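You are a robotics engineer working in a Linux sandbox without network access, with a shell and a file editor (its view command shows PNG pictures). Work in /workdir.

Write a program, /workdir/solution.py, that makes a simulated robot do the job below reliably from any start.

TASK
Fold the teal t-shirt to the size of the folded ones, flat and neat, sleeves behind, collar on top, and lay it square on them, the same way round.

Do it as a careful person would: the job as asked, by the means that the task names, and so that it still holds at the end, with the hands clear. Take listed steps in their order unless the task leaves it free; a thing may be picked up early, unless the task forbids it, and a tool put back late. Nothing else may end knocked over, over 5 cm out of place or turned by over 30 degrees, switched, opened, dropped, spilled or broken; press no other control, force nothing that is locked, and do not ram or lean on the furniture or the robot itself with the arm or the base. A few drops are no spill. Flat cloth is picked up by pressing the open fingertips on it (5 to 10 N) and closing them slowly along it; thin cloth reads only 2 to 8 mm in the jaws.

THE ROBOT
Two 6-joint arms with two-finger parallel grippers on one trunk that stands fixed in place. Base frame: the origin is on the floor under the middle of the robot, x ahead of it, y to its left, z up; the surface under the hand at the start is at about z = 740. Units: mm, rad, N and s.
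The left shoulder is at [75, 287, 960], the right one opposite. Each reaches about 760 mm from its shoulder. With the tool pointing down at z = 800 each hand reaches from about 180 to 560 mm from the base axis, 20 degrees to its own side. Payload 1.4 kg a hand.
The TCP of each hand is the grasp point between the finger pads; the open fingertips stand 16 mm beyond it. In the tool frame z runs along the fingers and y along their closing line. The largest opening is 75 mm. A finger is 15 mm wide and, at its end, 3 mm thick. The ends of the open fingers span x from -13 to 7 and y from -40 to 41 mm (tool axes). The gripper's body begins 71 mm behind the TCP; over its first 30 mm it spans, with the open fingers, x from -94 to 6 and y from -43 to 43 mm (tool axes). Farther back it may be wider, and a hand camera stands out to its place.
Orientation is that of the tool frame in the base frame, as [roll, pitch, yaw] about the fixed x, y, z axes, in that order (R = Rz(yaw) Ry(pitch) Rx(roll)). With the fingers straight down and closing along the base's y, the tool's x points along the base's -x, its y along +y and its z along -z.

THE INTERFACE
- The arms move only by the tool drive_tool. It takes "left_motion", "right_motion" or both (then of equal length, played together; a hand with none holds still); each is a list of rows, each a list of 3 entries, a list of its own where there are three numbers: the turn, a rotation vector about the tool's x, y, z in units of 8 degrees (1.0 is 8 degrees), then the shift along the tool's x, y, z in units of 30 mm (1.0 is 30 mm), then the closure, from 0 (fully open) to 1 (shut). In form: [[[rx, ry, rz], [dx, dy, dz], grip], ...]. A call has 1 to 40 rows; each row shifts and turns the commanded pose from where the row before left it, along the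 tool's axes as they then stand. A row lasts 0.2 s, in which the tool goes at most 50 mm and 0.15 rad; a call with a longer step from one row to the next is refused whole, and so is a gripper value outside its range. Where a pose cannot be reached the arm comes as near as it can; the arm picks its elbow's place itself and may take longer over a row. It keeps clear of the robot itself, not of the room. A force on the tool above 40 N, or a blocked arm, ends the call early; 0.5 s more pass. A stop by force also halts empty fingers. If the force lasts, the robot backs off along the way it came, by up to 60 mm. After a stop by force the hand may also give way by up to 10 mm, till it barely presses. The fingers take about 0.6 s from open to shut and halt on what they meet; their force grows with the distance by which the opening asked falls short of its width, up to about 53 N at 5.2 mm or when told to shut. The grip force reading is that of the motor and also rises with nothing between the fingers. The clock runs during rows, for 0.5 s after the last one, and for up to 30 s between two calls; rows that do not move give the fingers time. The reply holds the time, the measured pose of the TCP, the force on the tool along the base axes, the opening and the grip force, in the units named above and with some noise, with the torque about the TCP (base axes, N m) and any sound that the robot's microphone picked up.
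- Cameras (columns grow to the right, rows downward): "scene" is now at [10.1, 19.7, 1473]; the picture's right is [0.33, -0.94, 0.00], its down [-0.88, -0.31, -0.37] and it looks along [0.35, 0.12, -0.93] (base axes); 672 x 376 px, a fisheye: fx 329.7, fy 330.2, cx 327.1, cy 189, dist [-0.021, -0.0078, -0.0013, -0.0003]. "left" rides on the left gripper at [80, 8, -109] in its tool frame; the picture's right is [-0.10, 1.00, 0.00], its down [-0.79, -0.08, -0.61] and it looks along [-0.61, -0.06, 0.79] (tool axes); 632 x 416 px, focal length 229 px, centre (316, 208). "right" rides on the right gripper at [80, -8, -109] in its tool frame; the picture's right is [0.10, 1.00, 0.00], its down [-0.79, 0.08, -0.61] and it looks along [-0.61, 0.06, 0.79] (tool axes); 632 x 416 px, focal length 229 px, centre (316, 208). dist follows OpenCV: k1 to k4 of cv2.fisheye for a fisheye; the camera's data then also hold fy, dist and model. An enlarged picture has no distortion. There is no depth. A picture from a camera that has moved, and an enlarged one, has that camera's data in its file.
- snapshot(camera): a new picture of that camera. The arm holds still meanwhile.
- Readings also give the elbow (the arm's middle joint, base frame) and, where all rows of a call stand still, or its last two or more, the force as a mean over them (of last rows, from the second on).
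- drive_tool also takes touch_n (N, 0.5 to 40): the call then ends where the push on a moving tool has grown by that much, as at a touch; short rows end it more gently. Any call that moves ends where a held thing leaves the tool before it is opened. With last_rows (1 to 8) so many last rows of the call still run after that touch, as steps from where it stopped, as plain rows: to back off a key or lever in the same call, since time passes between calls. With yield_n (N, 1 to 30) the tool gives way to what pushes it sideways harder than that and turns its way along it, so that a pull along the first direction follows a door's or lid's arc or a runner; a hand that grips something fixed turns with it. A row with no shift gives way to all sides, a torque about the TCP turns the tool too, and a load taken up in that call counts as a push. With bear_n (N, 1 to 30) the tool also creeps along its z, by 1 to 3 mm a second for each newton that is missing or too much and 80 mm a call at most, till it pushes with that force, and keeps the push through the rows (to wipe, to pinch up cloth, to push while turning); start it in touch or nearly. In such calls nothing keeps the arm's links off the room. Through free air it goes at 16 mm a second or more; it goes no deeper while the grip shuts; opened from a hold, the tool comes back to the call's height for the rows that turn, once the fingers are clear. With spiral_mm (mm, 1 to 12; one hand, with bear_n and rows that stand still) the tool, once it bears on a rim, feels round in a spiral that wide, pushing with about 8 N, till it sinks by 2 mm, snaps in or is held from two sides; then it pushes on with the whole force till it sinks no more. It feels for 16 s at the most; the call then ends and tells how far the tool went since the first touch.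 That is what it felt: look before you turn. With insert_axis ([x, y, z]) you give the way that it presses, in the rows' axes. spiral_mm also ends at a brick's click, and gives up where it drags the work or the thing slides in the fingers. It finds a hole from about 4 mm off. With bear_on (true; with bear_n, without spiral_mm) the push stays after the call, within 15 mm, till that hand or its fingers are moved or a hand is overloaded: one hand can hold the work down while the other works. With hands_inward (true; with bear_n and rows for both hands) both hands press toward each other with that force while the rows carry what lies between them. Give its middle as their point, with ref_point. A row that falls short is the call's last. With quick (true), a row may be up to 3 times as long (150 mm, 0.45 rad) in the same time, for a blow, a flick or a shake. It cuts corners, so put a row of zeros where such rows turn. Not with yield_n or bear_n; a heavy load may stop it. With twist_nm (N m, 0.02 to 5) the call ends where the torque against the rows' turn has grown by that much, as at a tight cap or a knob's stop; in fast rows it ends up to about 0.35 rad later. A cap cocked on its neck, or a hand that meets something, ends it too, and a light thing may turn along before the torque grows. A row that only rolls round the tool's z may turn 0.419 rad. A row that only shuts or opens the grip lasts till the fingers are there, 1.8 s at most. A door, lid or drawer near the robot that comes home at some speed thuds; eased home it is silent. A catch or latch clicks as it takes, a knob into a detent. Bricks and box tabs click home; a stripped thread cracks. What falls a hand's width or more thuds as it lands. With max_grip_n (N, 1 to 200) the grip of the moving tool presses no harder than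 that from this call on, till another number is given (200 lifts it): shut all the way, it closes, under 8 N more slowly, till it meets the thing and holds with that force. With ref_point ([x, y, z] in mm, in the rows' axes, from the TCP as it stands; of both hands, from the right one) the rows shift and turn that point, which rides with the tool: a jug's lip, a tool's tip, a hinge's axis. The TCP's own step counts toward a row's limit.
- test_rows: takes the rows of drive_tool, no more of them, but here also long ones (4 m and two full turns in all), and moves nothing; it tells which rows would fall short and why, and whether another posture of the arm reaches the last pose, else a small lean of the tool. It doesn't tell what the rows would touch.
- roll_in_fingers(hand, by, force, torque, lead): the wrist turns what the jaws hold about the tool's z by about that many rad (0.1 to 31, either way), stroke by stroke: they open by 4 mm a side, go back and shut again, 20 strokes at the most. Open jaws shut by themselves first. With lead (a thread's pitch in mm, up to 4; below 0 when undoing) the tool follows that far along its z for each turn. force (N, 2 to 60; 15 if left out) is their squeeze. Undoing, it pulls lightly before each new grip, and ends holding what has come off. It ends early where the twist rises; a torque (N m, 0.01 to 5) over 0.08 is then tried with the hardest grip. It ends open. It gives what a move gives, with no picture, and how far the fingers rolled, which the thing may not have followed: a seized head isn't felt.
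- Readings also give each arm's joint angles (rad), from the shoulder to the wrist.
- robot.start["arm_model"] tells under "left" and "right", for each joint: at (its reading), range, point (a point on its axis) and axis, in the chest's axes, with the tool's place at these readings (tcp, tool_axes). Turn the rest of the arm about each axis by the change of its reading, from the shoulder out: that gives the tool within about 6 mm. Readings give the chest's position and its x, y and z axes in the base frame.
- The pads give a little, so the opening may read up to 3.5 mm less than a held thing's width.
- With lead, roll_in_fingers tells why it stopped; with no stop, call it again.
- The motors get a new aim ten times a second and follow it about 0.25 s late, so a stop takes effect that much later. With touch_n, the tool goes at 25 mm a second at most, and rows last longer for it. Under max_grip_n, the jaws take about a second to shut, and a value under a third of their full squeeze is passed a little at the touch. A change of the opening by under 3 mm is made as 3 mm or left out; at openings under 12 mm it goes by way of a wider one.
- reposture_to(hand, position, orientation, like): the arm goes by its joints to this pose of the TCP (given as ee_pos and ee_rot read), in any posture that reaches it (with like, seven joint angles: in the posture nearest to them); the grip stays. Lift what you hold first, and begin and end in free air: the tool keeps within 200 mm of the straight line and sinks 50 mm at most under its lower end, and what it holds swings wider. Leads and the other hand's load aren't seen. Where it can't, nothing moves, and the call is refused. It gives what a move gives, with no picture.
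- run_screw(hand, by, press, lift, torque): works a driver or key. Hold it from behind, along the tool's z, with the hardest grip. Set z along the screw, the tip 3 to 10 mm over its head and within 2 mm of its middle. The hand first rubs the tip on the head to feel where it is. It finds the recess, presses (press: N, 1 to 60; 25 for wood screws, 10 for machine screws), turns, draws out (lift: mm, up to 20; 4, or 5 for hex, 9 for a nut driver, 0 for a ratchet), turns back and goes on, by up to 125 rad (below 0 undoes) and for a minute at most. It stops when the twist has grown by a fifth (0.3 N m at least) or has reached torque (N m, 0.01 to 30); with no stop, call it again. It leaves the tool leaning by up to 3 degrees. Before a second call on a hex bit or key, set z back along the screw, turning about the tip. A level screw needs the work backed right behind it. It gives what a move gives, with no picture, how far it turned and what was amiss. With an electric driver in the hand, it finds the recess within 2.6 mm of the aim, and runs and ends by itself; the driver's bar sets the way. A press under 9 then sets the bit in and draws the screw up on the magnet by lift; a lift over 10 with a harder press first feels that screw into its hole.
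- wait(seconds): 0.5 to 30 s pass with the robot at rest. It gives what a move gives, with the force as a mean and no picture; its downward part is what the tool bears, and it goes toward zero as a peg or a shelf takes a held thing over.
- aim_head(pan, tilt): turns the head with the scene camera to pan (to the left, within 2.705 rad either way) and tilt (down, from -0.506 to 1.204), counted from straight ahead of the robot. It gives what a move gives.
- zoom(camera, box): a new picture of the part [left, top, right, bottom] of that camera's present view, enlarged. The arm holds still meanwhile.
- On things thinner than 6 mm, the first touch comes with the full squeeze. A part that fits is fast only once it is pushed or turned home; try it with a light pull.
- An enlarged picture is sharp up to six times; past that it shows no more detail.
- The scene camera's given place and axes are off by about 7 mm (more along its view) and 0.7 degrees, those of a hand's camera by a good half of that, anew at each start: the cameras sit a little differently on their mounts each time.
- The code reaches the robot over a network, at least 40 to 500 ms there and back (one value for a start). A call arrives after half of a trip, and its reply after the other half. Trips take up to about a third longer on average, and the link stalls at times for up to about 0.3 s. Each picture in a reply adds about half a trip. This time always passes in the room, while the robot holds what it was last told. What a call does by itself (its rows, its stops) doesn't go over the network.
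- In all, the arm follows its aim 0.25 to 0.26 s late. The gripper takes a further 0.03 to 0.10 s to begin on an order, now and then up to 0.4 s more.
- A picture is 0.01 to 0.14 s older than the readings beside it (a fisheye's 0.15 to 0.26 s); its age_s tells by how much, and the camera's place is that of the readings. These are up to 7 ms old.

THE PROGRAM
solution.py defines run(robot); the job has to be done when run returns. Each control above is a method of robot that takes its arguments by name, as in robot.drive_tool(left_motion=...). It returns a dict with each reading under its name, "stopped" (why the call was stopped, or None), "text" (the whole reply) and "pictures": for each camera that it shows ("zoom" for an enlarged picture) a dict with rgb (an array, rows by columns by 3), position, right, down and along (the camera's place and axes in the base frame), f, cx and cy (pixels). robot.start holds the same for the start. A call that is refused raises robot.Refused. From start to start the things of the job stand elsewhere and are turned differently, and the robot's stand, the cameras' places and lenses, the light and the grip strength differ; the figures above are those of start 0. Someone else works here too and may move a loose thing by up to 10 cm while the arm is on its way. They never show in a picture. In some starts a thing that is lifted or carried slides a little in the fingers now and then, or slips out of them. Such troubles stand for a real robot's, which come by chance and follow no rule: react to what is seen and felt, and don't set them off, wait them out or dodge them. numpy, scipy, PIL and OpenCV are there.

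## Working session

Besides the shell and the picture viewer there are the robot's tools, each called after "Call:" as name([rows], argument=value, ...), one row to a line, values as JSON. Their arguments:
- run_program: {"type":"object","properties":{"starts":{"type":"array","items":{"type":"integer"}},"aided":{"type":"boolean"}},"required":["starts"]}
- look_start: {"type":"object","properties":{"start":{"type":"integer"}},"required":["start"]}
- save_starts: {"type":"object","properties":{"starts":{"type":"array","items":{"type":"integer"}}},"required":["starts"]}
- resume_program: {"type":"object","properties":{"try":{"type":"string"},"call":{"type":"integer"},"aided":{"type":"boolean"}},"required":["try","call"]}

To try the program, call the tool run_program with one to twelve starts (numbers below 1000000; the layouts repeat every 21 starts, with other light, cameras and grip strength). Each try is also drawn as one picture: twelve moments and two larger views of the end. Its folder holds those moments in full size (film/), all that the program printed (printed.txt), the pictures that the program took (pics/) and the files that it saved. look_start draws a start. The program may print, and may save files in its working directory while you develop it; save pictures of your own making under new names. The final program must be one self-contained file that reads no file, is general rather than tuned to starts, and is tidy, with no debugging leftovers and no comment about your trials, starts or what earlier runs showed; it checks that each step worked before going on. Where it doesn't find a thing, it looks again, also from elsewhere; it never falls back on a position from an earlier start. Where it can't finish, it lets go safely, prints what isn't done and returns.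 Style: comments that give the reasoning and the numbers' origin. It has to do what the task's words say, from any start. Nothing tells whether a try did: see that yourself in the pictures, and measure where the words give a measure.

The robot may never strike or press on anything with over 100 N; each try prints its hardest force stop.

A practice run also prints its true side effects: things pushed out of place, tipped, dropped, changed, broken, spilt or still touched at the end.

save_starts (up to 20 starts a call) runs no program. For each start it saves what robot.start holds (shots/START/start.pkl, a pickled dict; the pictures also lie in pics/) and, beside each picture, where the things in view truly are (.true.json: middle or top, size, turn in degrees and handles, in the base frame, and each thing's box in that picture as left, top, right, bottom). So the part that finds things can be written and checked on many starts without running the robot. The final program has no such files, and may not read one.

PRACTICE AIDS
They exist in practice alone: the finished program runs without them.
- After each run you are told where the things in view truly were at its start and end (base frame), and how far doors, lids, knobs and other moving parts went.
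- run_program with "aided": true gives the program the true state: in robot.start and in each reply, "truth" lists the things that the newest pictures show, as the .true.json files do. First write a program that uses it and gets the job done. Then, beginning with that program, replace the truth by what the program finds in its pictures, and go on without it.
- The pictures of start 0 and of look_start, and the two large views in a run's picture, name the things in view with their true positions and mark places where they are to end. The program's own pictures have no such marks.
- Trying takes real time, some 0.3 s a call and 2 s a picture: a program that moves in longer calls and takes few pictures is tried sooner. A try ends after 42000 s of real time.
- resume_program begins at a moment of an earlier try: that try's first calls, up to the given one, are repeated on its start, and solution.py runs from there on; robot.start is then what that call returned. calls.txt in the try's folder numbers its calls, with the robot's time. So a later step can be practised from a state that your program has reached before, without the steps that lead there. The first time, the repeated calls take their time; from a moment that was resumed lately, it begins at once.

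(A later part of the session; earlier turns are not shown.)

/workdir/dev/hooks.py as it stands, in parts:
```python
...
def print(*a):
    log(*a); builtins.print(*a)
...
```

View /workdir/pics/sheetA.png

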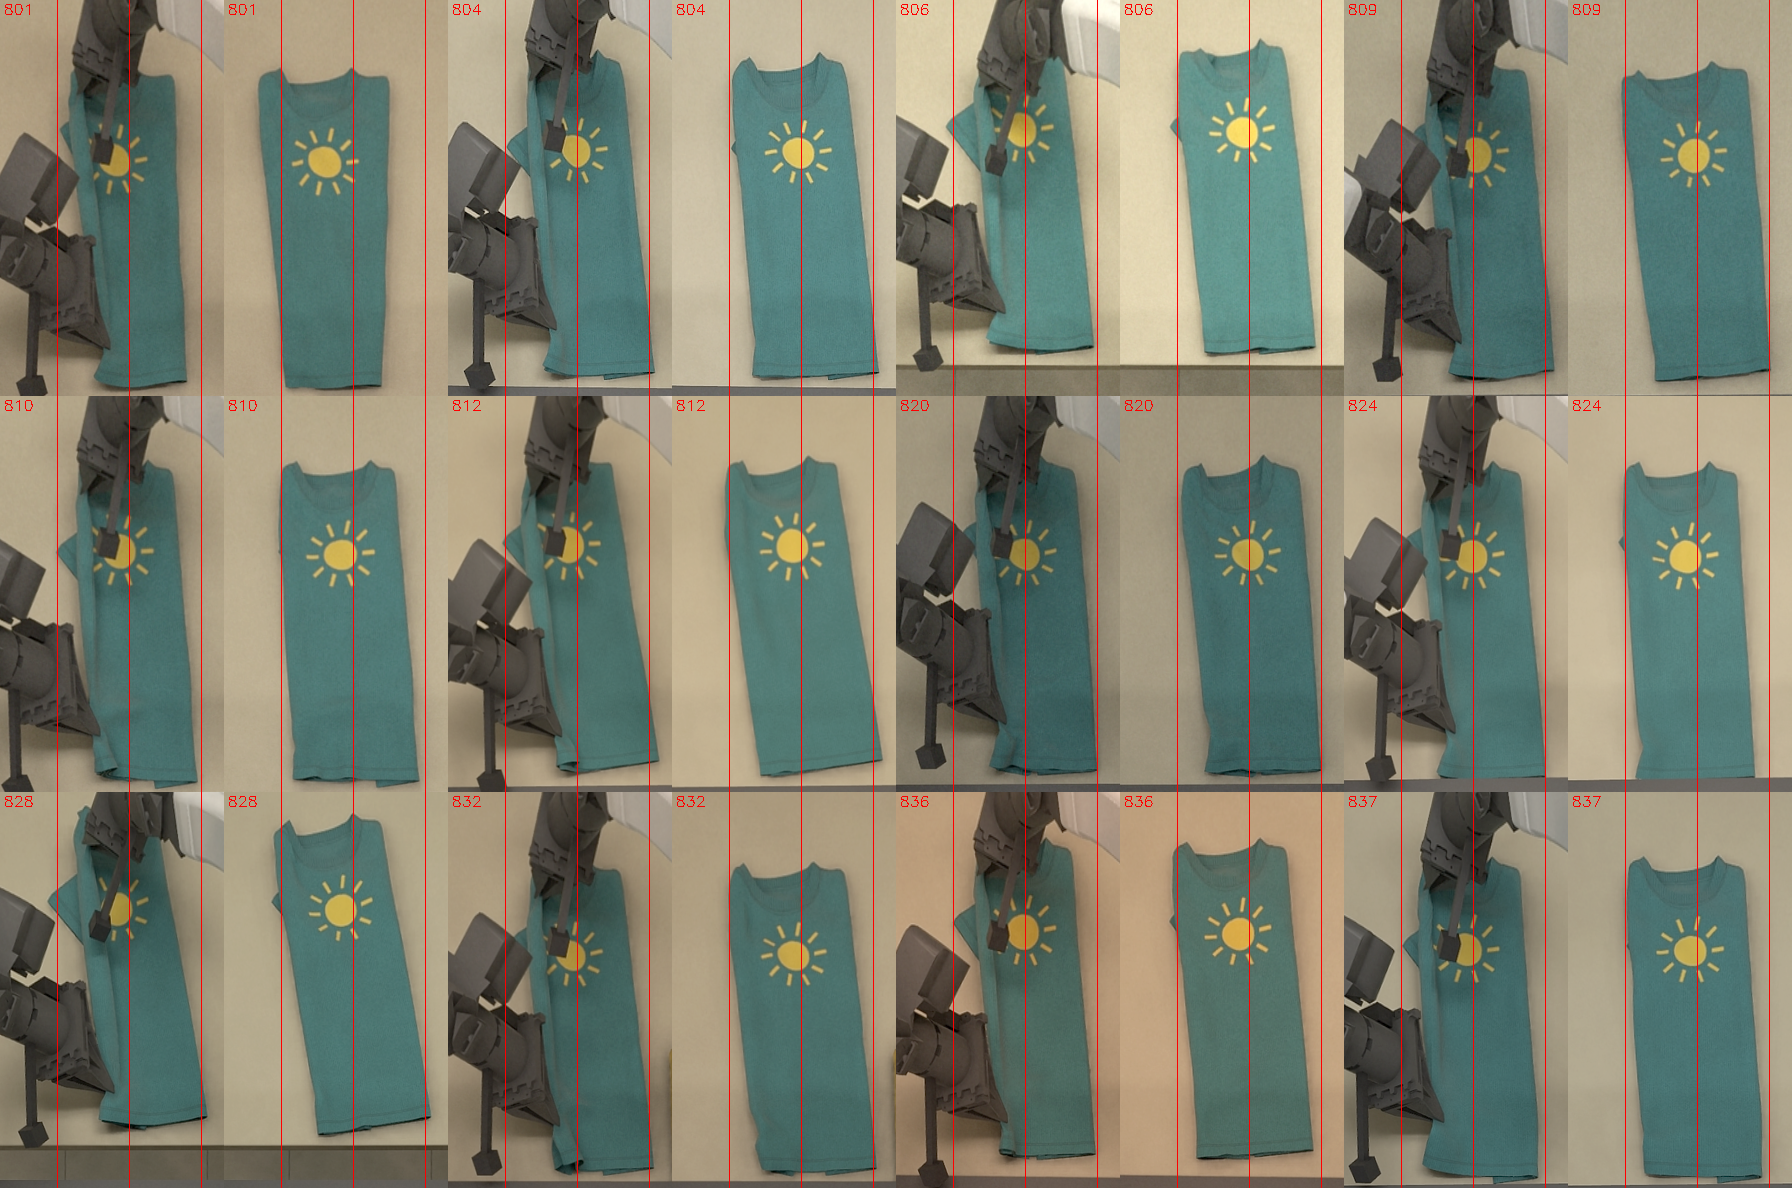

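View /workdir/pics/sheet.png

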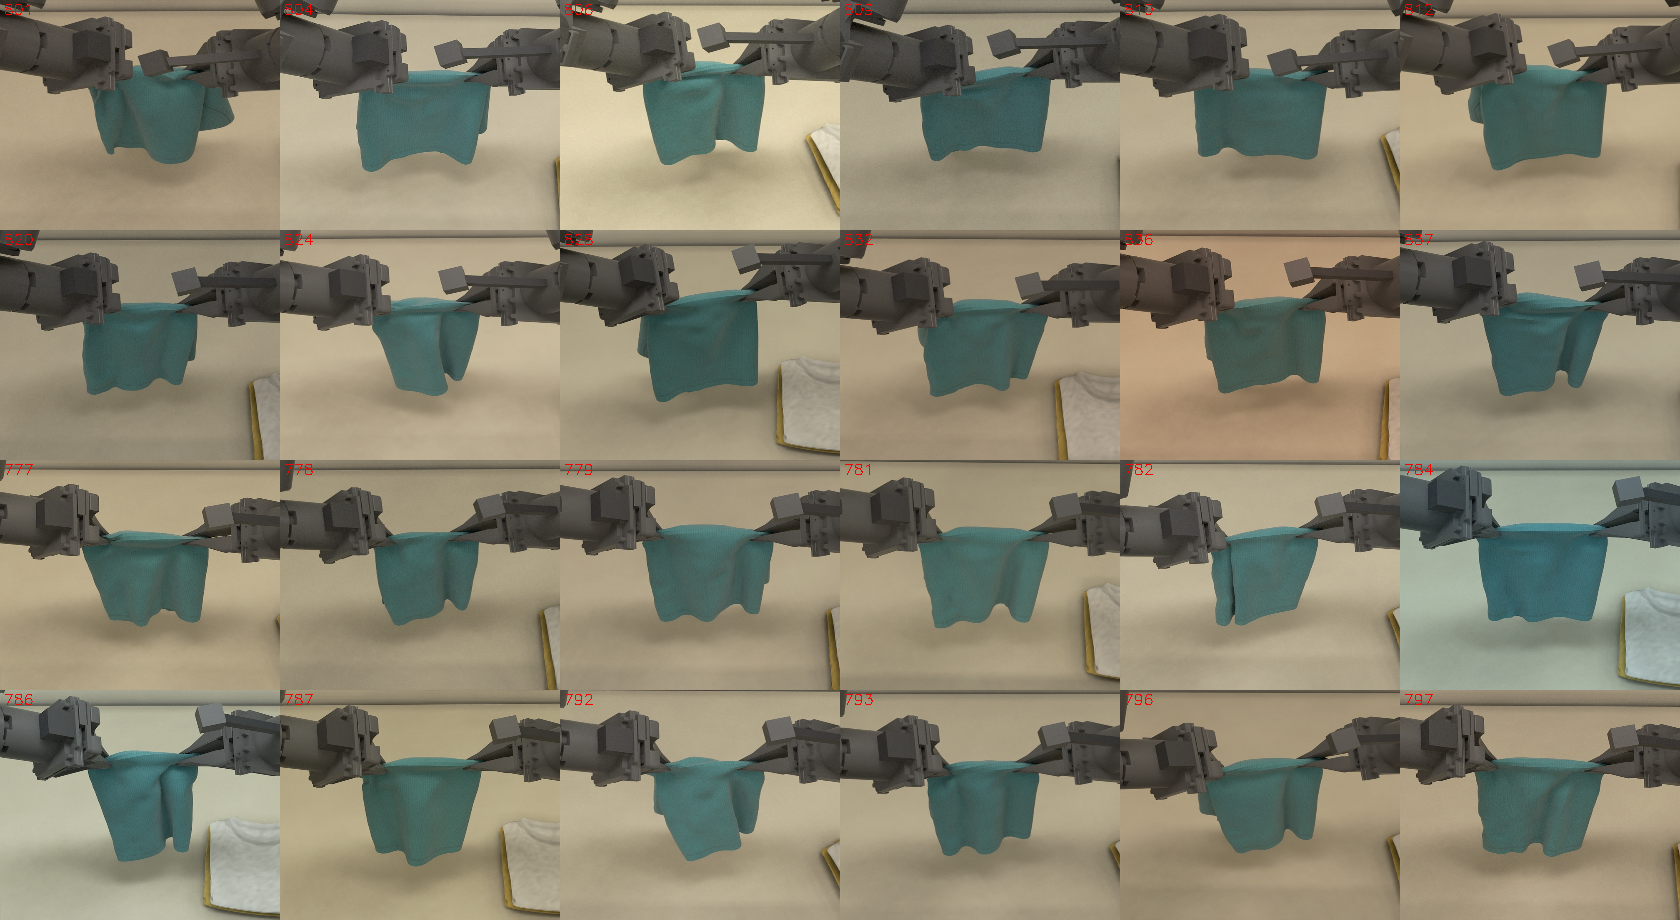

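```bash
cd /workdir && for d in runs/04[234]_*; do echo -n "${d:5:3} ${d: -3} L$(( ${d: -3} % 21 )) "; grep "  frame" $d/log.txt | tail -n +2 | awk '{gsub(/\[|\]/," "); printf "(%d,%d %s) ",$3,$4,$6}'; grep "  strip" $d/log.txt | tail -1 | python3 -c "
import sys,re
t=sys.stdin.read(); m=re.findall(r'\[ *(-\d+)\. +(\d+)\.\]',t); print([int(b)-int(a) for a,b in m],re.findall(r'\] (\S+) v',t))"; done; grep -h "push_pile\*" runs/04[234]_*/log.txt | awk 'NR%2==0' | grep -v "a[789][0-9]\|a10[0-9]" | cut -c1-100
```

```text
042 759 L3 (226,-23 2.5) (226,-24 2.3) (221,-93 8.1) [148, 147, 150, 164, 157] ['4.4']
042 761 L5 (191,-56 2.9) (203,1 6.9) (188,-2 7.1) (204,-32 7.5) [151, 150, 150, 169, 152] ['5.0']
042 762 L6 (202,-15 3.0) (194,-17 2.9) (203,-48 3.2) [140, 151, 153, 167, 152] ['3.4']
042 763 L7 (297,124 2.6) (247,128 2.5) (247,127 3.1) (241,14 1.9) [167, 164, 163, 161, 158] ['0.2']
042 764 L8 (301,50 4.0) (262,43 4.2) (261,43 4.6) (257,1 5.5) [137, 143, 146, 164, 153] ['1.6']
042 765 L9 (294,38 3.0) (254,34 3.2) (253,33 3.8) (250,-2 3.7) [142, 141, 139, 178, 136] ['5.6']
042 767 L11 (217,66 -1.1) (216,63 -0.9) (209,12 -3.3) [138, 146, 149, 154, 150] ['4.3']
042 768 L12 (203,37 3.0) (196,36 2.8) (201,19 2.5) [169, 162, 156, 169, 146] ['1.9']
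042 769 L13 (187,83 3.4) (180,81 3.7) (185,17 2.7) [153, 153, 154, 160, 161] ['1.8']
042 771 L15 (227,-45 3.0) (228,-45 3.0) (228,-44 3.1) (226,-45 3.2) (227,-138 16.2) (236,14 20.2) [] []
042 773 L17 (238,98 3.2) (195,101 3.3) (195,100 3.7) (191,16 2.6) [140, 144, 148, 170, 158] ['4.5']
042 774 L18 (199,-2 2.9) (190,-4 3.0) (198,-30 2.4) [166, 169, 169, 164, 163] ['2.6']
043 777 L0 (194,-7 2.9) (185,-9 2.9) (193,-38 2.5) [160, 164, 167, 165, 159] ['3.7']
043 778 L1 (204,29 3.2) (195,27 3.3) (205,-6 4.1) [141, 148, 150, 161, 167] ['7.6']
043 779 L2 (200,-2 3.4) (192,-3 3.4) (200,-31 3.4) [178, 177, 175, 173, 173] ['2.6']
043 781 L4 (276,99 6.8) (211,99 6.8) (198,97 7.2) (208,11 6.0) [176, 175, 172, 167, 162] ['5.4']
043 782 L5 (198,-58 2.9) (208,4 6.3) (190,0 6.6) (213,-31 8.1) [162, 160, 163, 167, 165] ['6.5']
043 784 L7 (297,116 2.8) (248,118 2.0) (249,117 2.7) (244,20 0.6) [164, 168, 169, 165, 162] ['2.5']
043 786 L9 (296,38 3.0) (249,39 1.6) (249,38 2.0) (245,1 2.7) [155, 158, 160, 167, 157] ['5.6']
043 787 L10 (274,92 8.2) (242,91 7.2) (244,89 8.1) (240,15 7.2) [167, 167, 164, 165, 162] ['4.1']
043 792 L15 (233,-53 2.4) (206,4 4.9) (206,2 5.0) (206,-41 6.6) [153, 159, 159, 166, 158] ['4.2']
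043 793 L16 (247,-11 3.2) (207,16 3.0) (208,16 3.1) (205,-19 3.7) [160, 158, 158, 161, 160] ['7.0']
043 796 L19 (193,-75 4.0) (203,2 7.7) (180,-1 8.2) (204,-33 8.4) [148, 157, 161, 167, 169] ['11.1']
043 797 L20 (233,41 3.1) (201,43 2.3) (199,41 3.2) (197,13 2.7) [193, 181, 174, 175, 160] ['2.4']
044 801 L3 (207,-19 3.3) (205,-20 3.3) (204,-99 10.5) [138, 149, 158, 174, 180] ['2.3']
044 804 L6 (205,0 2.5) (196,0 2.3) (201,-28 2.0) [168, 166, 164, 168, 161] ['5.6']
044 806 L8 (276,39 2.6) (234,37 1.8) (234,35 2.8) (232,0 3.0) [153, 155, 156, 163, 152] ['5.8']
044 809 L11 (214,48 -0.4) (214,46 -0.4) (200,5 -0.7) [159, 167, 172, 175, 177] ['5.8']
044 810 L12 (189,35 3.5) (182,34 3.5) (183,9 2.1) [169, 171, 171, 165, 162] ['4.2']
044 812 L14 (192,63 1.3) (187,61 1.5) (187,22 -0.5) [170, 169, 166, 166, 160] ['8.7']
044 820 L1 (201,38 3.4) (194,37 3.2) (202,0 3.8) [155, 158, 161, 165, 166] ['5.0']
044 824 L5 (212,-63 3.9) (221,0 7.5) (202,-3 7.5) (219,-33 7.2) [157, 158, 158, 163, 158] ['3.9']
044 828 L9 (293,27 2.9) (251,30 1.6) (252,29 2.3) (248,-2 2.8) [157, 156, 156, 162, 153] ['9.8']
044 832 L13 (201,97 3.2) (193,95 3.1) (199,12 2.7) [163, 167, 168, 168, 165] ['6.6']
044 836 L17 (253,84 2.5) (208,84 2.8) (208,83 3.1) (204,17 1.3) [159, 157, 157, 161, 161] ['5.6']
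044 837 L18 (197,-22 3.5) (189,-24 3.5) (197,-53 3.6) [165, 166, 167, 167, 164] ['4.1']
[109 t=216] push_pile* | r 419,-445,739 a14,-20,-0 e1,0,2 F-0,1,-1 w59.6
[102 t=250] push_pile* | r 395,-244,749 a5,-21,-1 e-3,-4,3 F6,0,3 w60.0
[99 t=233] push_pile* | r 422,-405,744 a-5,-19,0 e5,2,1 F5,-1,-2 w59.8
[99 t=196] push_pile* | r 422,-290,749 a-2,-20,-1 e-1,-1,3 F5,-0,1 w59.6
[117 t=227] push_pile* | r 424,-445,743 a13,-20,1 e-1,5,2 F5,-1,-0 w59.5
[103 t=231] push_pile* | r 484,-286,737 a-1,-12,-0 e0,0,0 F-4,0,2 w60.1
[111 t=248] push_pile* | r 427,-293,752 a-1,-20,0 e3,-1,1 F5,1,-0 w60.1
[114 t=231] push_pile* | r 430,-427,748 a15,-21,0 e-5,2,4 F7,1,4 w59.8
[102 t=232] push_pile* | r 406,-219,755 a-1,-21,0 e0,3,2 F5,1,2 w60.3
```

```bash
cd /workdir && cat -n dev/final.py | sed -n 1,420p
```

```text
     1	"""Folds the teal t-shirt and lays it on the pile of folded ones.
     2	
     3	The shirt lies flat on its front, hem toward the robot. The folded ones lie front up with the
     4	collar away from the robot. So the shirt has to be turned over, but not round:
     5	
     6	1. Its right side is folded in, with the sleeve.
     7	2. That crease is carried over to the left. This rolls the shirt onto its other side and sleeve
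     8	   and leaves a strip, front up.
     9	3. The strip is lifted by its waist, so that it hangs in two halves, and is laid on the pile from
    10	   the far edge toward the robot: the hem's half below, the collar's half on top. It is pulled into
    11	   line with the pile before the hands let go.
    12	
    13	Step 3 takes both hands, and the left one doesn't reach far to the right. Where needed, the pile is
    14	slid within its reach first, and is pushed back to its place at the end.
    15	
    16	Units are mm, N and degrees. Places are those of a map drawn from the head camera. Each hand is
    17	tied to that map by its own camera, so the head camera's error drops out.
    18	"""
    19	import cv2
    20	import numpy as np
    21	from scipy import ndimage
    22	from scipy.optimize import least_squares, minimize
    23	from scipy.spatial.transform import Rotation
    24	from scipy.stats import siegelslopes
    25	
    26	HANDS = ('left', 'right')
    27	SIDE = {'left': 1, 'right': -1}
    28	UP = np.array([0., 0., 1.])
    29	
    30	TABLE = 740.
    31	CLOTH = TABLE + 4       # top of the flat shirt: two plies
    32	PILE_TOP = TABLE + 42   # two folded shirts of 21 mm each
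    33	PACKET = PILE_TOP + 13  # height of the outline of the shirt once it lies folded on them
    34	
    35	
    36	class Trouble(Exception):
    37	    """The job can't go on."""
    38	
    39	
    40	class Again(Trouble):
    41	    """A step went wrong, but left the shirt so that the step can be begun anew."""
    42	
    43	
    44	# ---------------------------------------------------------------------------------- geometry
    45	
    46	DOWN = np.diag([-1., 1., -1.])  # the tool's axes with the fingers down, closing along y
    47	
    48	
    49	def attitude(yaw, pitch=0., roll=0.):
    50	    """Tool axes. From DOWN, pitch swings the fingers ahead and roll to the left; yaw turns all."""
    51	    return Rotation.from_euler('ZXY', [yaw, roll, -pitch], degrees=True).as_matrix() @ DOWN
    52	
    53	
    54	def angles(axes):
    55	    """The inverse of attitude."""
    56	    yaw, roll, pitch = Rotation.from_matrix(axes @ DOWN).as_euler('ZXY', degrees=True)
    57	    return np.array([yaw, -pitch, roll])
    58	
    59	
    60	def rotvec(matrix):
    61	    return Rotation.from_matrix(matrix).as_rotvec()
    62	
    63	
    64	def rotmat(vector):
    65	    return Rotation.from_rotvec(vector).as_matrix()
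    66	
    67	
    68	def fractions(n):
    69	    """n even steps from just after 0 to 1."""
    70	    return np.linspace(0, 1, int(n) + 1)[1:]
    71	
    72	
    73	class Frame:
    74	    """A place and a direction on the table: u runs toward a shirt's collar, v to the left."""
    75	
    76	    def __init__(self, origin, angle):
    77	        self.origin, self.angle = np.array([origin[0], origin[1], 0.]), angle
    78	        c, s = np.cos(np.radians(angle)), np.sin(np.radians(angle))
    79	        self.u, self.v = np.array([c, s, 0.]), np.array([-s, c, 0.])
    80	
    81	    def at(self, u, v, z=0.):
    82	        return self.origin + u * self.u + v * self.v + z * UP
    83	
    84	    def local(self, points):
    85	        d = np.asarray(points)[..., :2] - self.origin[:2]
    86	        return np.stack([d @ self.u[:2], d @ self.v[:2]], -1)
    87	
    88	
    89	def box_frame(points):
    90	    """The middle of the smallest rectangle round the points, with u the axis nearest to ahead."""
    91	    centre, _, angle = cv2.minAreaRect(points.astype(np.float32))
    92	    return Frame(centre, (angle + 45) % 90 - 45)
    93	
    94	
    95	# ---------------------------------------------------------------------------------- the arms
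    96	
    97	TIP = 16.  # the fingertips stand this far beyond the TCP; all poses below are theirs
    98	
    99	# From the robot's arm model: each arm's upright first axis, and the lengths of its two long links.
   100	BASE = {'left': np.array([60., 300., 960.]), 'right': np.array([60., -300., 960.])}
   101	UPPER_ARM, FOREARM = 264., 252.2
   102	# Corners of the gripper's body and camera, and the middle of the fingers (tool axes, from the TCP).
   103	BODY = np.array([(x, y, z) for x in (6, -94) for y in (-43, 43) for z in (-71, -101, -130)]
   104	                + [(x, y, z) for x in (65, 95) for y in (-22, 22) for z in (-95, -125)]
   105	                + [(-3, y, -35) for y in (-14, 14)], float)
   106	# Upper front edge of the plate that the arms stand on. It hides the nearest part of the table.
   107	PLATE_X, PLATE_Z = 167., 852.
   108	CRUISE = 850.  # open fingertips pass over the pile with the shirt on it at this height
   109	# Where the arms leave the head camera a clear view of the shirt and the pile.
   110	PARK = {'left': (np.array([290., 440., 880.]), (0, 0, 0)),
   111	        'right': (np.array([270., -620., 880.]), (-30, 0, 0))}
   112	
   113	
   114	def margins(hand, tip, axes):
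   115	    """How far a pose is from each limit (rad, or 200 mm as one); all are positive if it will do.
   116	
   117	    The arm is solved in its own upright plane, with the offsets of the robot's arm model.
   118	    """
   119	    x, z = axes[:, 0], axes[:, 2]
   120	    tcp = tip - TIP * z
   121	    wrist = tcp - 166.3 * z - 44 * x - BASE[hand]
   122	    out = np.array([wrist[0], wrist[1], 0.]) / np.hypot(wrist[0], wrist[1])
   123	    dip = np.arctan2(z @ out, z[2]) % (2 * np.pi)
   124	    r, h = wrist @ out - 74 * np.sin(dip) - 20, wrist[2] - 74 * np.cos(dip)
   125	    span = np.hypot(r, h)
   126	    cosine = (span ** 2 - UPPER_ARM ** 2 - FOREARM ** 2) / (2 * UPPER_ARM * FOREARM)
   127	    elbow = np.arccos(np.clip(cosine, -1, .995))
   128	    shoulder = np.arctan2(r, h) - np.arctan2(FOREARM * np.sin(elbow),
   129	                                             UPPER_ARM + FOREARM * np.cos(elbow))
   130	    bend = dip - shoulder - elbow - np.arctan2(60, 245)
   131	    unrolled = np.cos(dip) * out - np.sin(dip) * UP
   132	    roll = np.arctan2(np.cross(unrolled, x) @ z, unrolled @ x)
   133	    body = tcp + BODY @ axes.T
   134	    dx, dz = body[:, 0] - PLATE_X, body[:, 2] - PLATE_Z
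   135	    plate = np.where((dx > 0) & (dz > 0), np.hypot(dx, dz), np.maximum(dx, dz))
   136	    # The soft joints trail their aim: stay 0.1 rad inside their ranges, 16 mm short of a stretched
   137	    # arm, 24 mm off the plate and 10 mm over the table.
   138	    joints = [(UPPER_ARM + FOREARM - span - 16) / 200, 1.466 - abs(bend), 1.98 - abs(roll)]
   139	    return np.concatenate([joints, (plate - 24) / 200, (body[:-2, 2] - TABLE - 10) / 200])
   140	
   141	
   142	class Arms:
   143	    """Moves the fingertips along paths on the map.
   144	
   145	    A way is a list of (tip, (yaw, pitch, roll), opening): what is wished for. A path is the same
   146	    with axes that the arm can take in place of the angles. An opening of None keeps the grip.
   147	    """
   148	
   149	    def __init__(self, robot):
   150	        self.robot, self.state = robot, robot.start
   151	        self.aim = {h: self.reading(h) for h in HANDS}
   152	        self.opening = {h: self.width(h) for h in HANDS}
   153	        # The shift and the turn that take a hand's reading to its true pose on the map.
   154	        self.bias = {h: (np.zeros(3), np.eye(3)) for h in HANDS}
   155	
   156	    def call(self, name, **arguments):
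   157	        try:
   158	            reply = getattr(self.robot, name)(**arguments)
   159	        except self.robot.Refused as refusal:
   160	            raise Trouble(f'{name} was refused: {refusal}') from refusal
   161	        if 'left_ee_pos' in reply:
   162	            self.state = reply
   163	        return reply
   164	
   165	    def width(self, h):
   166	        return self.state[h + '_gripper_width']
   167	
   168	    def holds(self, h):
   169	        """Empty jaws read under 0.5 mm, a pinch of cloth 2 to 8."""
   170	        return self.opening[h] == 0 and self.width(h) > 1
   171	
   172	    def reading(self, h):
   173	        axes = Rotation.from_euler('xyz', self.state[h + '_ee_rot']).as_matrix()
   174	        return np.array(self.state[h + '_ee_pos']) + TIP * axes[:, 2], axes
   175	
   176	    def on_map(self, h, tip, axes):
   177	        shift, turn = self.bias[h]
   178	        return tip + shift, turn @ axes
   179	
   180	    def actual(self, h):
   181	        return self.on_map(h, *self.reading(h))
   182	
   183	    def planned(self, h):
   184	        return self.on_map(h, *self.aim[h])
   185	
   186	    def forget_tilt(self, h):
   187	        """Drops the parts of the bias that change most from one posture to another."""
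   188	        self.bias[h] = (self.bias[h][0] * [1, 1, 0], np.eye(3))
   189	
   190	    def touched(self, h, z):
   191	        """The fingertips rest on something whose height is known."""
   192	        shift, turn = self.bias[h]
   193	        self.bias[h] = (shift + UP * (z - self.actual(h)[0][2]), turn)
   194	
   195	    def feasible(self, h, tip, wish, weights=(1, 1, 1), guess=None):
   196	        """The angles nearest to the wish with which the hand can be at tip."""
   197	        wish, weights = np.array(wish, float), np.array(weights) / max(weights)
   198	        shift, turn = self.bias[h]
   199	
   200	        def room(change):
   201	            return margins(h, tip - shift, turn.T @ attitude(*(wish + np.degrees(change))))
   202	
   203	        if room(np.zeros(3)).min() >= 0:
   204	            return wish
   205	        start = np.zeros(3) if guess is None else np.radians(guess - wish)
   206	        best = minimize(lambda change: weights @ change ** 2, start, method='SLSQP',
   207	                        constraints={'type': 'ineq', 'fun': room}, bounds=[(-1.5, 1.5)] * 3,
   208	                        options={'maxiter': 80, 'ftol': 1e-8})
   209	        return wish + np.degrees(best.x)
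   210	
   211	    def plan(self, ways, weights=(1, 1, 1)):
   212	        """Turns ways into paths; weights tell how much yaw, pitch and roll matter."""
   213	        paths = {}
   214	        for h, way in ways.items():
   215	            paths[h], guess = [], None
   216	            for tip, wish, opening in way:
   217	                guess = self.feasible(h, tip, wish, weights, guess)
   218	                paths[h].append((tip, attitude(*guess), opening))
   219	        return paths
   220	
   221	    def rows(self, paths, step):
   222	        """drive_tool's rows for the paths, in step with each other, and the aim after each row."""
   223	        last = {h: self.aim[h] for h in paths}
   224	        rows, aims = {h: [] for h in paths}, {h: [] for h in paths}
   225	        for k in range(max(map(len, paths.values()))):
   226	            legs = {}
   227	            for h, path in paths.items():
   228	                tip, axes, opening = path[min(k, len(path) - 1)]
   229	                shift, turn = self.bias[h]
   230	                legs[h] = (tip - shift - last[h][0], rotvec(last[h][1].T @ turn.T @ axes),
   231	                           self.opening[h] if opening is None else opening)
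   232	            # A row may turn 0.15 rad at most.
   233	            parts = 1 + int(max(max(np.linalg.norm(move) / step, np.linalg.norm(spin) / .13)
   234	                                for move, spin, _ in legs.values()))
   235	            for h, (move, spin, opening) in legs.items():
   236	                for _ in range(parts):
   237	                    tip, axes = last[h]
   238	                    last[h] = (tip + move / parts, axes @ rotmat(spin / parts))
   239	                    shift = axes.T @ (move / parts - TIP * (last[h][1] - axes)[:, 2])
   240	                    rows[h].append([(spin / parts / np.radians(8)).tolist(), (shift / 30).tolist(),
   241	                                    float(np.clip(1 - opening / 75, 0, 1))])
   242	                    aims[h].append((*last[h], opening))
   243	        return rows, aims
   244	
   245	    def drive(self, paths, step=45., **options):
   246	        """Runs the paths at step mm a row at most; tells whether they were run to their end."""
   247	        rows, aims = self.rows(paths, step)
   248	        for i in range(0, max(map(len, rows.values())), 40):
   249	            motions = {h + '_motion': rows[h][i:i + 40] for h in paths}
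   250	            reply = self.call('drive_tool', **motions, **options)
   251	            short = bool(reply['stopped']) or 'out of reach' in reply['text']
   252	            for h in paths:
   253	                tip, axes, self.opening[h] = aims[h][i:i + 40][-1]
   254	                if 'bear_n' in options:
   255	                    # The aim has crept along the fingers, to 0.7 mm a newton beyond the hand.
   256	                    crept = (self.reading(h)[0] - tip) @ axes[:, 2] + .7 * options['bear_n']
   257	                    tip = tip + crept * axes[:, 2]
   258	                # After a stop the robot goes on from where the hand has got to.
   259	                self.aim[h] = self.reading(h) if short else (tip, axes)
   260	            if short:
   261	                return False
   262	        return True
   263	
   264	    def must(self, paths, **options):
   265	        if not self.drive(paths, **options):
   266	            raise Again('a move was cut short')
   267	
   268	    def stay(self, openings, **options):
   269	        """Works the fingers through a list of openings for each hand, where the hand stands."""
   270	        paths = {h: [(*self.planned(h), w) for w in ws] for h, ws in openings.items()}
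   271	        return self.drive(paths, **options)
   272	
   273	    def unstretched(self, h, tip, axes, opening, weights):
   274	        """The same pose, unless it is out of reach: then with the hand pointing farther out."""
   275	        shift, turn = self.bias[h]
   276	        if margins(h, tip - shift, turn.T @ axes)[0] < -.01:
   277	            axes = attitude(*self.feasible(h, tip, angles(axes), weights))
   278	        return tip, axes, opening
   279	
   280	    def settle(self, paths, weights=(1, 1, 1), tolerance=2.5, tries=2, mask=(1, 1, 1)):
   281	        """Aims beyond the paths' ends by as much as the soft joints have fallen short of them."""
   282	        for _ in range(tries):
   283	            nudges = {}
   284	            for h, path in paths.items():
   285	                (tip, axes), (aim, aim_axes) = self.actual(h), self.planned(h)
   286	                miss, skew = (path[-1][0] - tip) * mask, rotvec(path[-1][1] @ axes.T)
   287	                if np.linalg.norm(miss) > tolerance or np.linalg.norm(skew) > .02:
   288	                    nudges[h] = [self.unstretched(h, aim + miss, rotmat(skew) @ aim_axes, None, weights)]
   289	            if not nudges:
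   290	                return
   291	            self.drive(nudges)
   292	
   293	    def track(self, paths, weights, parts=1):
   294	        """Runs the paths in parts, aiming each higher by the sag that it begins with.
   295	
   296	        Most of the sag is the arm's weight and lasts. What the hand lags sideways is mostly
   297	        friction, which turns with the motion, so only half of that is made up for.
   298	        """
   299	        ends = np.linspace(0, len(paths['left']), parts + 1).astype(int)
   300	        old = None
   301	        for first, last in zip(ends, ends[1:]):
   302	            new = {h: np.clip(self.planned(h)[0] - self.actual(h)[0], -45, 45) * [.5, .5, 1]
   303	                   for h in paths}
   304	            old = old or new
   305	            self.must({h: [self.unstretched(h, tip + old[h] + (new[h] - old[h]) * min(1, k / 3),
   306	                                            axes, opening, weights)
   307	                           for k, (tip, axes, opening) in enumerate(path[first:last], 1)]
   308	                       for h, path in paths.items()})
   309	            old = new
   310	
   311	    def travel(self, goals):
   312	        """Takes empty hands to (tip, angles, opening): high up, on an arc round each arm's base."""
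   313	        ways = {}
   314	        for h, (tip, wish, opening) in goals.items():
   315	            start, axes = self.planned(h)
   316	            first, ways[h] = angles(axes), []
   317	            ends = np.array([complex(*(p - BASE[h])[:2]) for p in (start, tip)])
   318	            distance = abs(ends[1] - ends[0])
   319	            if distance <= 70:
   320	                continue
   321	            if start[2] < CRUISE - 20:
   322	                ways[h].append((np.array([*start[:2], CRUISE]), first, None))
   323	            for t in fractions(1 + distance // 80):
   324	                radius, bearing, z = (np.interp(t, (0, 1), pair) for pair in (
   325	                    abs(ends), np.angle(ends), np.maximum([start[2], tip[2]], CRUISE)))
   326	                point = Frame(BASE[h], np.degrees(bearing)).at(radius, 0, z)
   327	                ways[h].append((point, first + (np.array(wish) - first) * t, opening))
   328	        arcs, ends = self.plan(ways), self.plan({h: [goal] for h, goal in goals.items()})
   329	        self.must({h: arcs[h] + ends[h] for h in goals})
   330	
   331	    def park(self, hands=HANDS):
   332	        self.travel({h: (*PARK[h], None) for h in hands})
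   333	
   334	
   335	# ---------------------------------------------------------------------------------- seeing
   336	
   337	MAP_X, MAP_Y = np.arange(100., 900.), np.arange(-750., 650.)  # the table, at 1 mm a pixel
   338	
   339	
   340	def project(camera, points):
   341	    d = np.asarray(points, float) - camera['position']
   342	    x, y, z = d @ camera['right'], d @ camera['down'], d @ camera['along']
   343	    if camera.get('model') == 'fisheye':
   344	        r = np.hypot(x, y) + 1e-9
   345	        t = np.arctan2(r, z)
   346	        t = t * np.polyval([*camera['dist'][::-1], 1], t ** 2)
   347	        x, y = camera['f'] * t * x / r, camera['fy'] * t * y / r
   348	    else:
   349	        x, y = camera['f'] * x / z, camera['f'] * y / z
   350	    return np.stack([camera['cx'] + x, camera['cy'] + y], -1)
   351	
   352	
   353	def sightlines(camera, pixels):
   354	    x, y = ((pixels - [camera['cx'], camera['cy']]) / camera['f']).T
   355	    rays = camera['along'] + np.outer(x, camera['right']) + np.outer(y, camera['down'])
   356	    return rays / np.linalg.norm(rays, axis=1)[:, None]
   357	
   358	
   359	def top_view(camera, z):
   360	    """The picture redrawn on the map, as if all in it lay at height z."""
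   361	    x, y = np.meshgrid(MAP_X, MAP_Y, indexing='ij')
   362	    pixels = project(camera, np.stack([x, y, np.full_like(x, z)], -1)).astype(np.float32)
   363	    return cv2.remap(camera['rgb'], pixels[..., 0], pixels[..., 1], cv2.INTER_LINEAR)
   364	
   365	
   366	def map_points(pixels):
   367	    return pixels[:, ::-1] + [MAP_X[0], MAP_Y[0]]
   368	
   369	
   370	def morph(mask, operation, size):
   371	    return cv2.morphologyEx(mask.astype(np.uint8), operation, np.ones((size, size), np.uint8))
   372	
   373	
   374	def rims(mask, least_area):
   375	    """The borders of the patches in a mask, largest first."""
   376	    found = cv2.findContours(mask, cv2.RETR_EXTERNAL, cv2.CHAIN_APPROX_NONE)[0]
   377	    return [rim[:, 0] for rim in sorted(found, key=cv2.contourArea, reverse=True)
   378	            if cv2.contourArea(rim) > least_area]
   379	
   380	
   381	def teal_mask(rgb):
   382	    """Where the shirt is, and where no dark part of the robot is near that may hide its edge.
   383	
   384	    Colours are taken relative to the table's, the brightest red in view, so that the light and
   385	    the camera's cast drop out.
   386	    """
   387	    smooth = cv2.GaussianBlur(rgb, (3, 3), 0).astype(np.float32)
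   388	    red, cool = smooth[..., 0], smooth[..., 1:].mean(2)
   389	    table = red > .75 * np.percentile(red[red > 0], 90)
   390	    teal = cool > 1.36 * np.median(cool[table] / red[table]) * red + 3
   391	    dark = morph(~teal & (red < .42 * np.median(red[table])), cv2.MORPH_OPEN, 5)
   392	    # The shadow along a thick edge is as dark as the robot, but nowhere as wide.
   393	    patches = cv2.connectedComponents(dark)[1]
   394	    robot = np.isin(patches, patches[morph(dark, cv2.MORPH_ERODE, 25) > 0])
   395	    return morph(teal, cv2.MORPH_OPEN, 3), morph(robot, cv2.MORPH_DILATE, 15) == 0
   396	
   397	
   398	def yellow_mask(rgb):
   399	    return rgb[..., 2] < .52 * rgb[..., 0]
   400	
   401	
   402	def yellow_spots(rgb):
   403	    """Middles of patches that may be the sun printed on the shirt's front, largest first."""
   404	    yellow = morph(yellow_mask(rgb), cv2.MORPH_OPEN, 5)
   405	    _, _, stats, centres = cv2.connectedComponentsWithStats(yellow)
   406	    area = stats[:, cv2.CC_STAT_AREA]
   407	    return np.array([centres[k] for k in np.argsort(-area) if 220 < area[k] < 6000]).reshape(-1, 2)
   408	
   409	
   410	class Outline:
   411	    """The teal shirt on the map. Its edge lies at height z, give or take half its thickness."""
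   412	
   413	    def __init__(self, camera, z, thickness):
   414	        self.heights = (z - thickness / 2, z + thickness / 2)
   415	        self.view = top_view(camera, z)
   416	        mask, clear = teal_mask(self.view)
   417	        found = rims(morph(mask, cv2.MORPH_CLOSE, 5), 8000)  # a fifth of a folded shirt
   418	        if not found:
   419	            raise Again("the teal shirt isn't in view")
   420	        rim = found[0]
```

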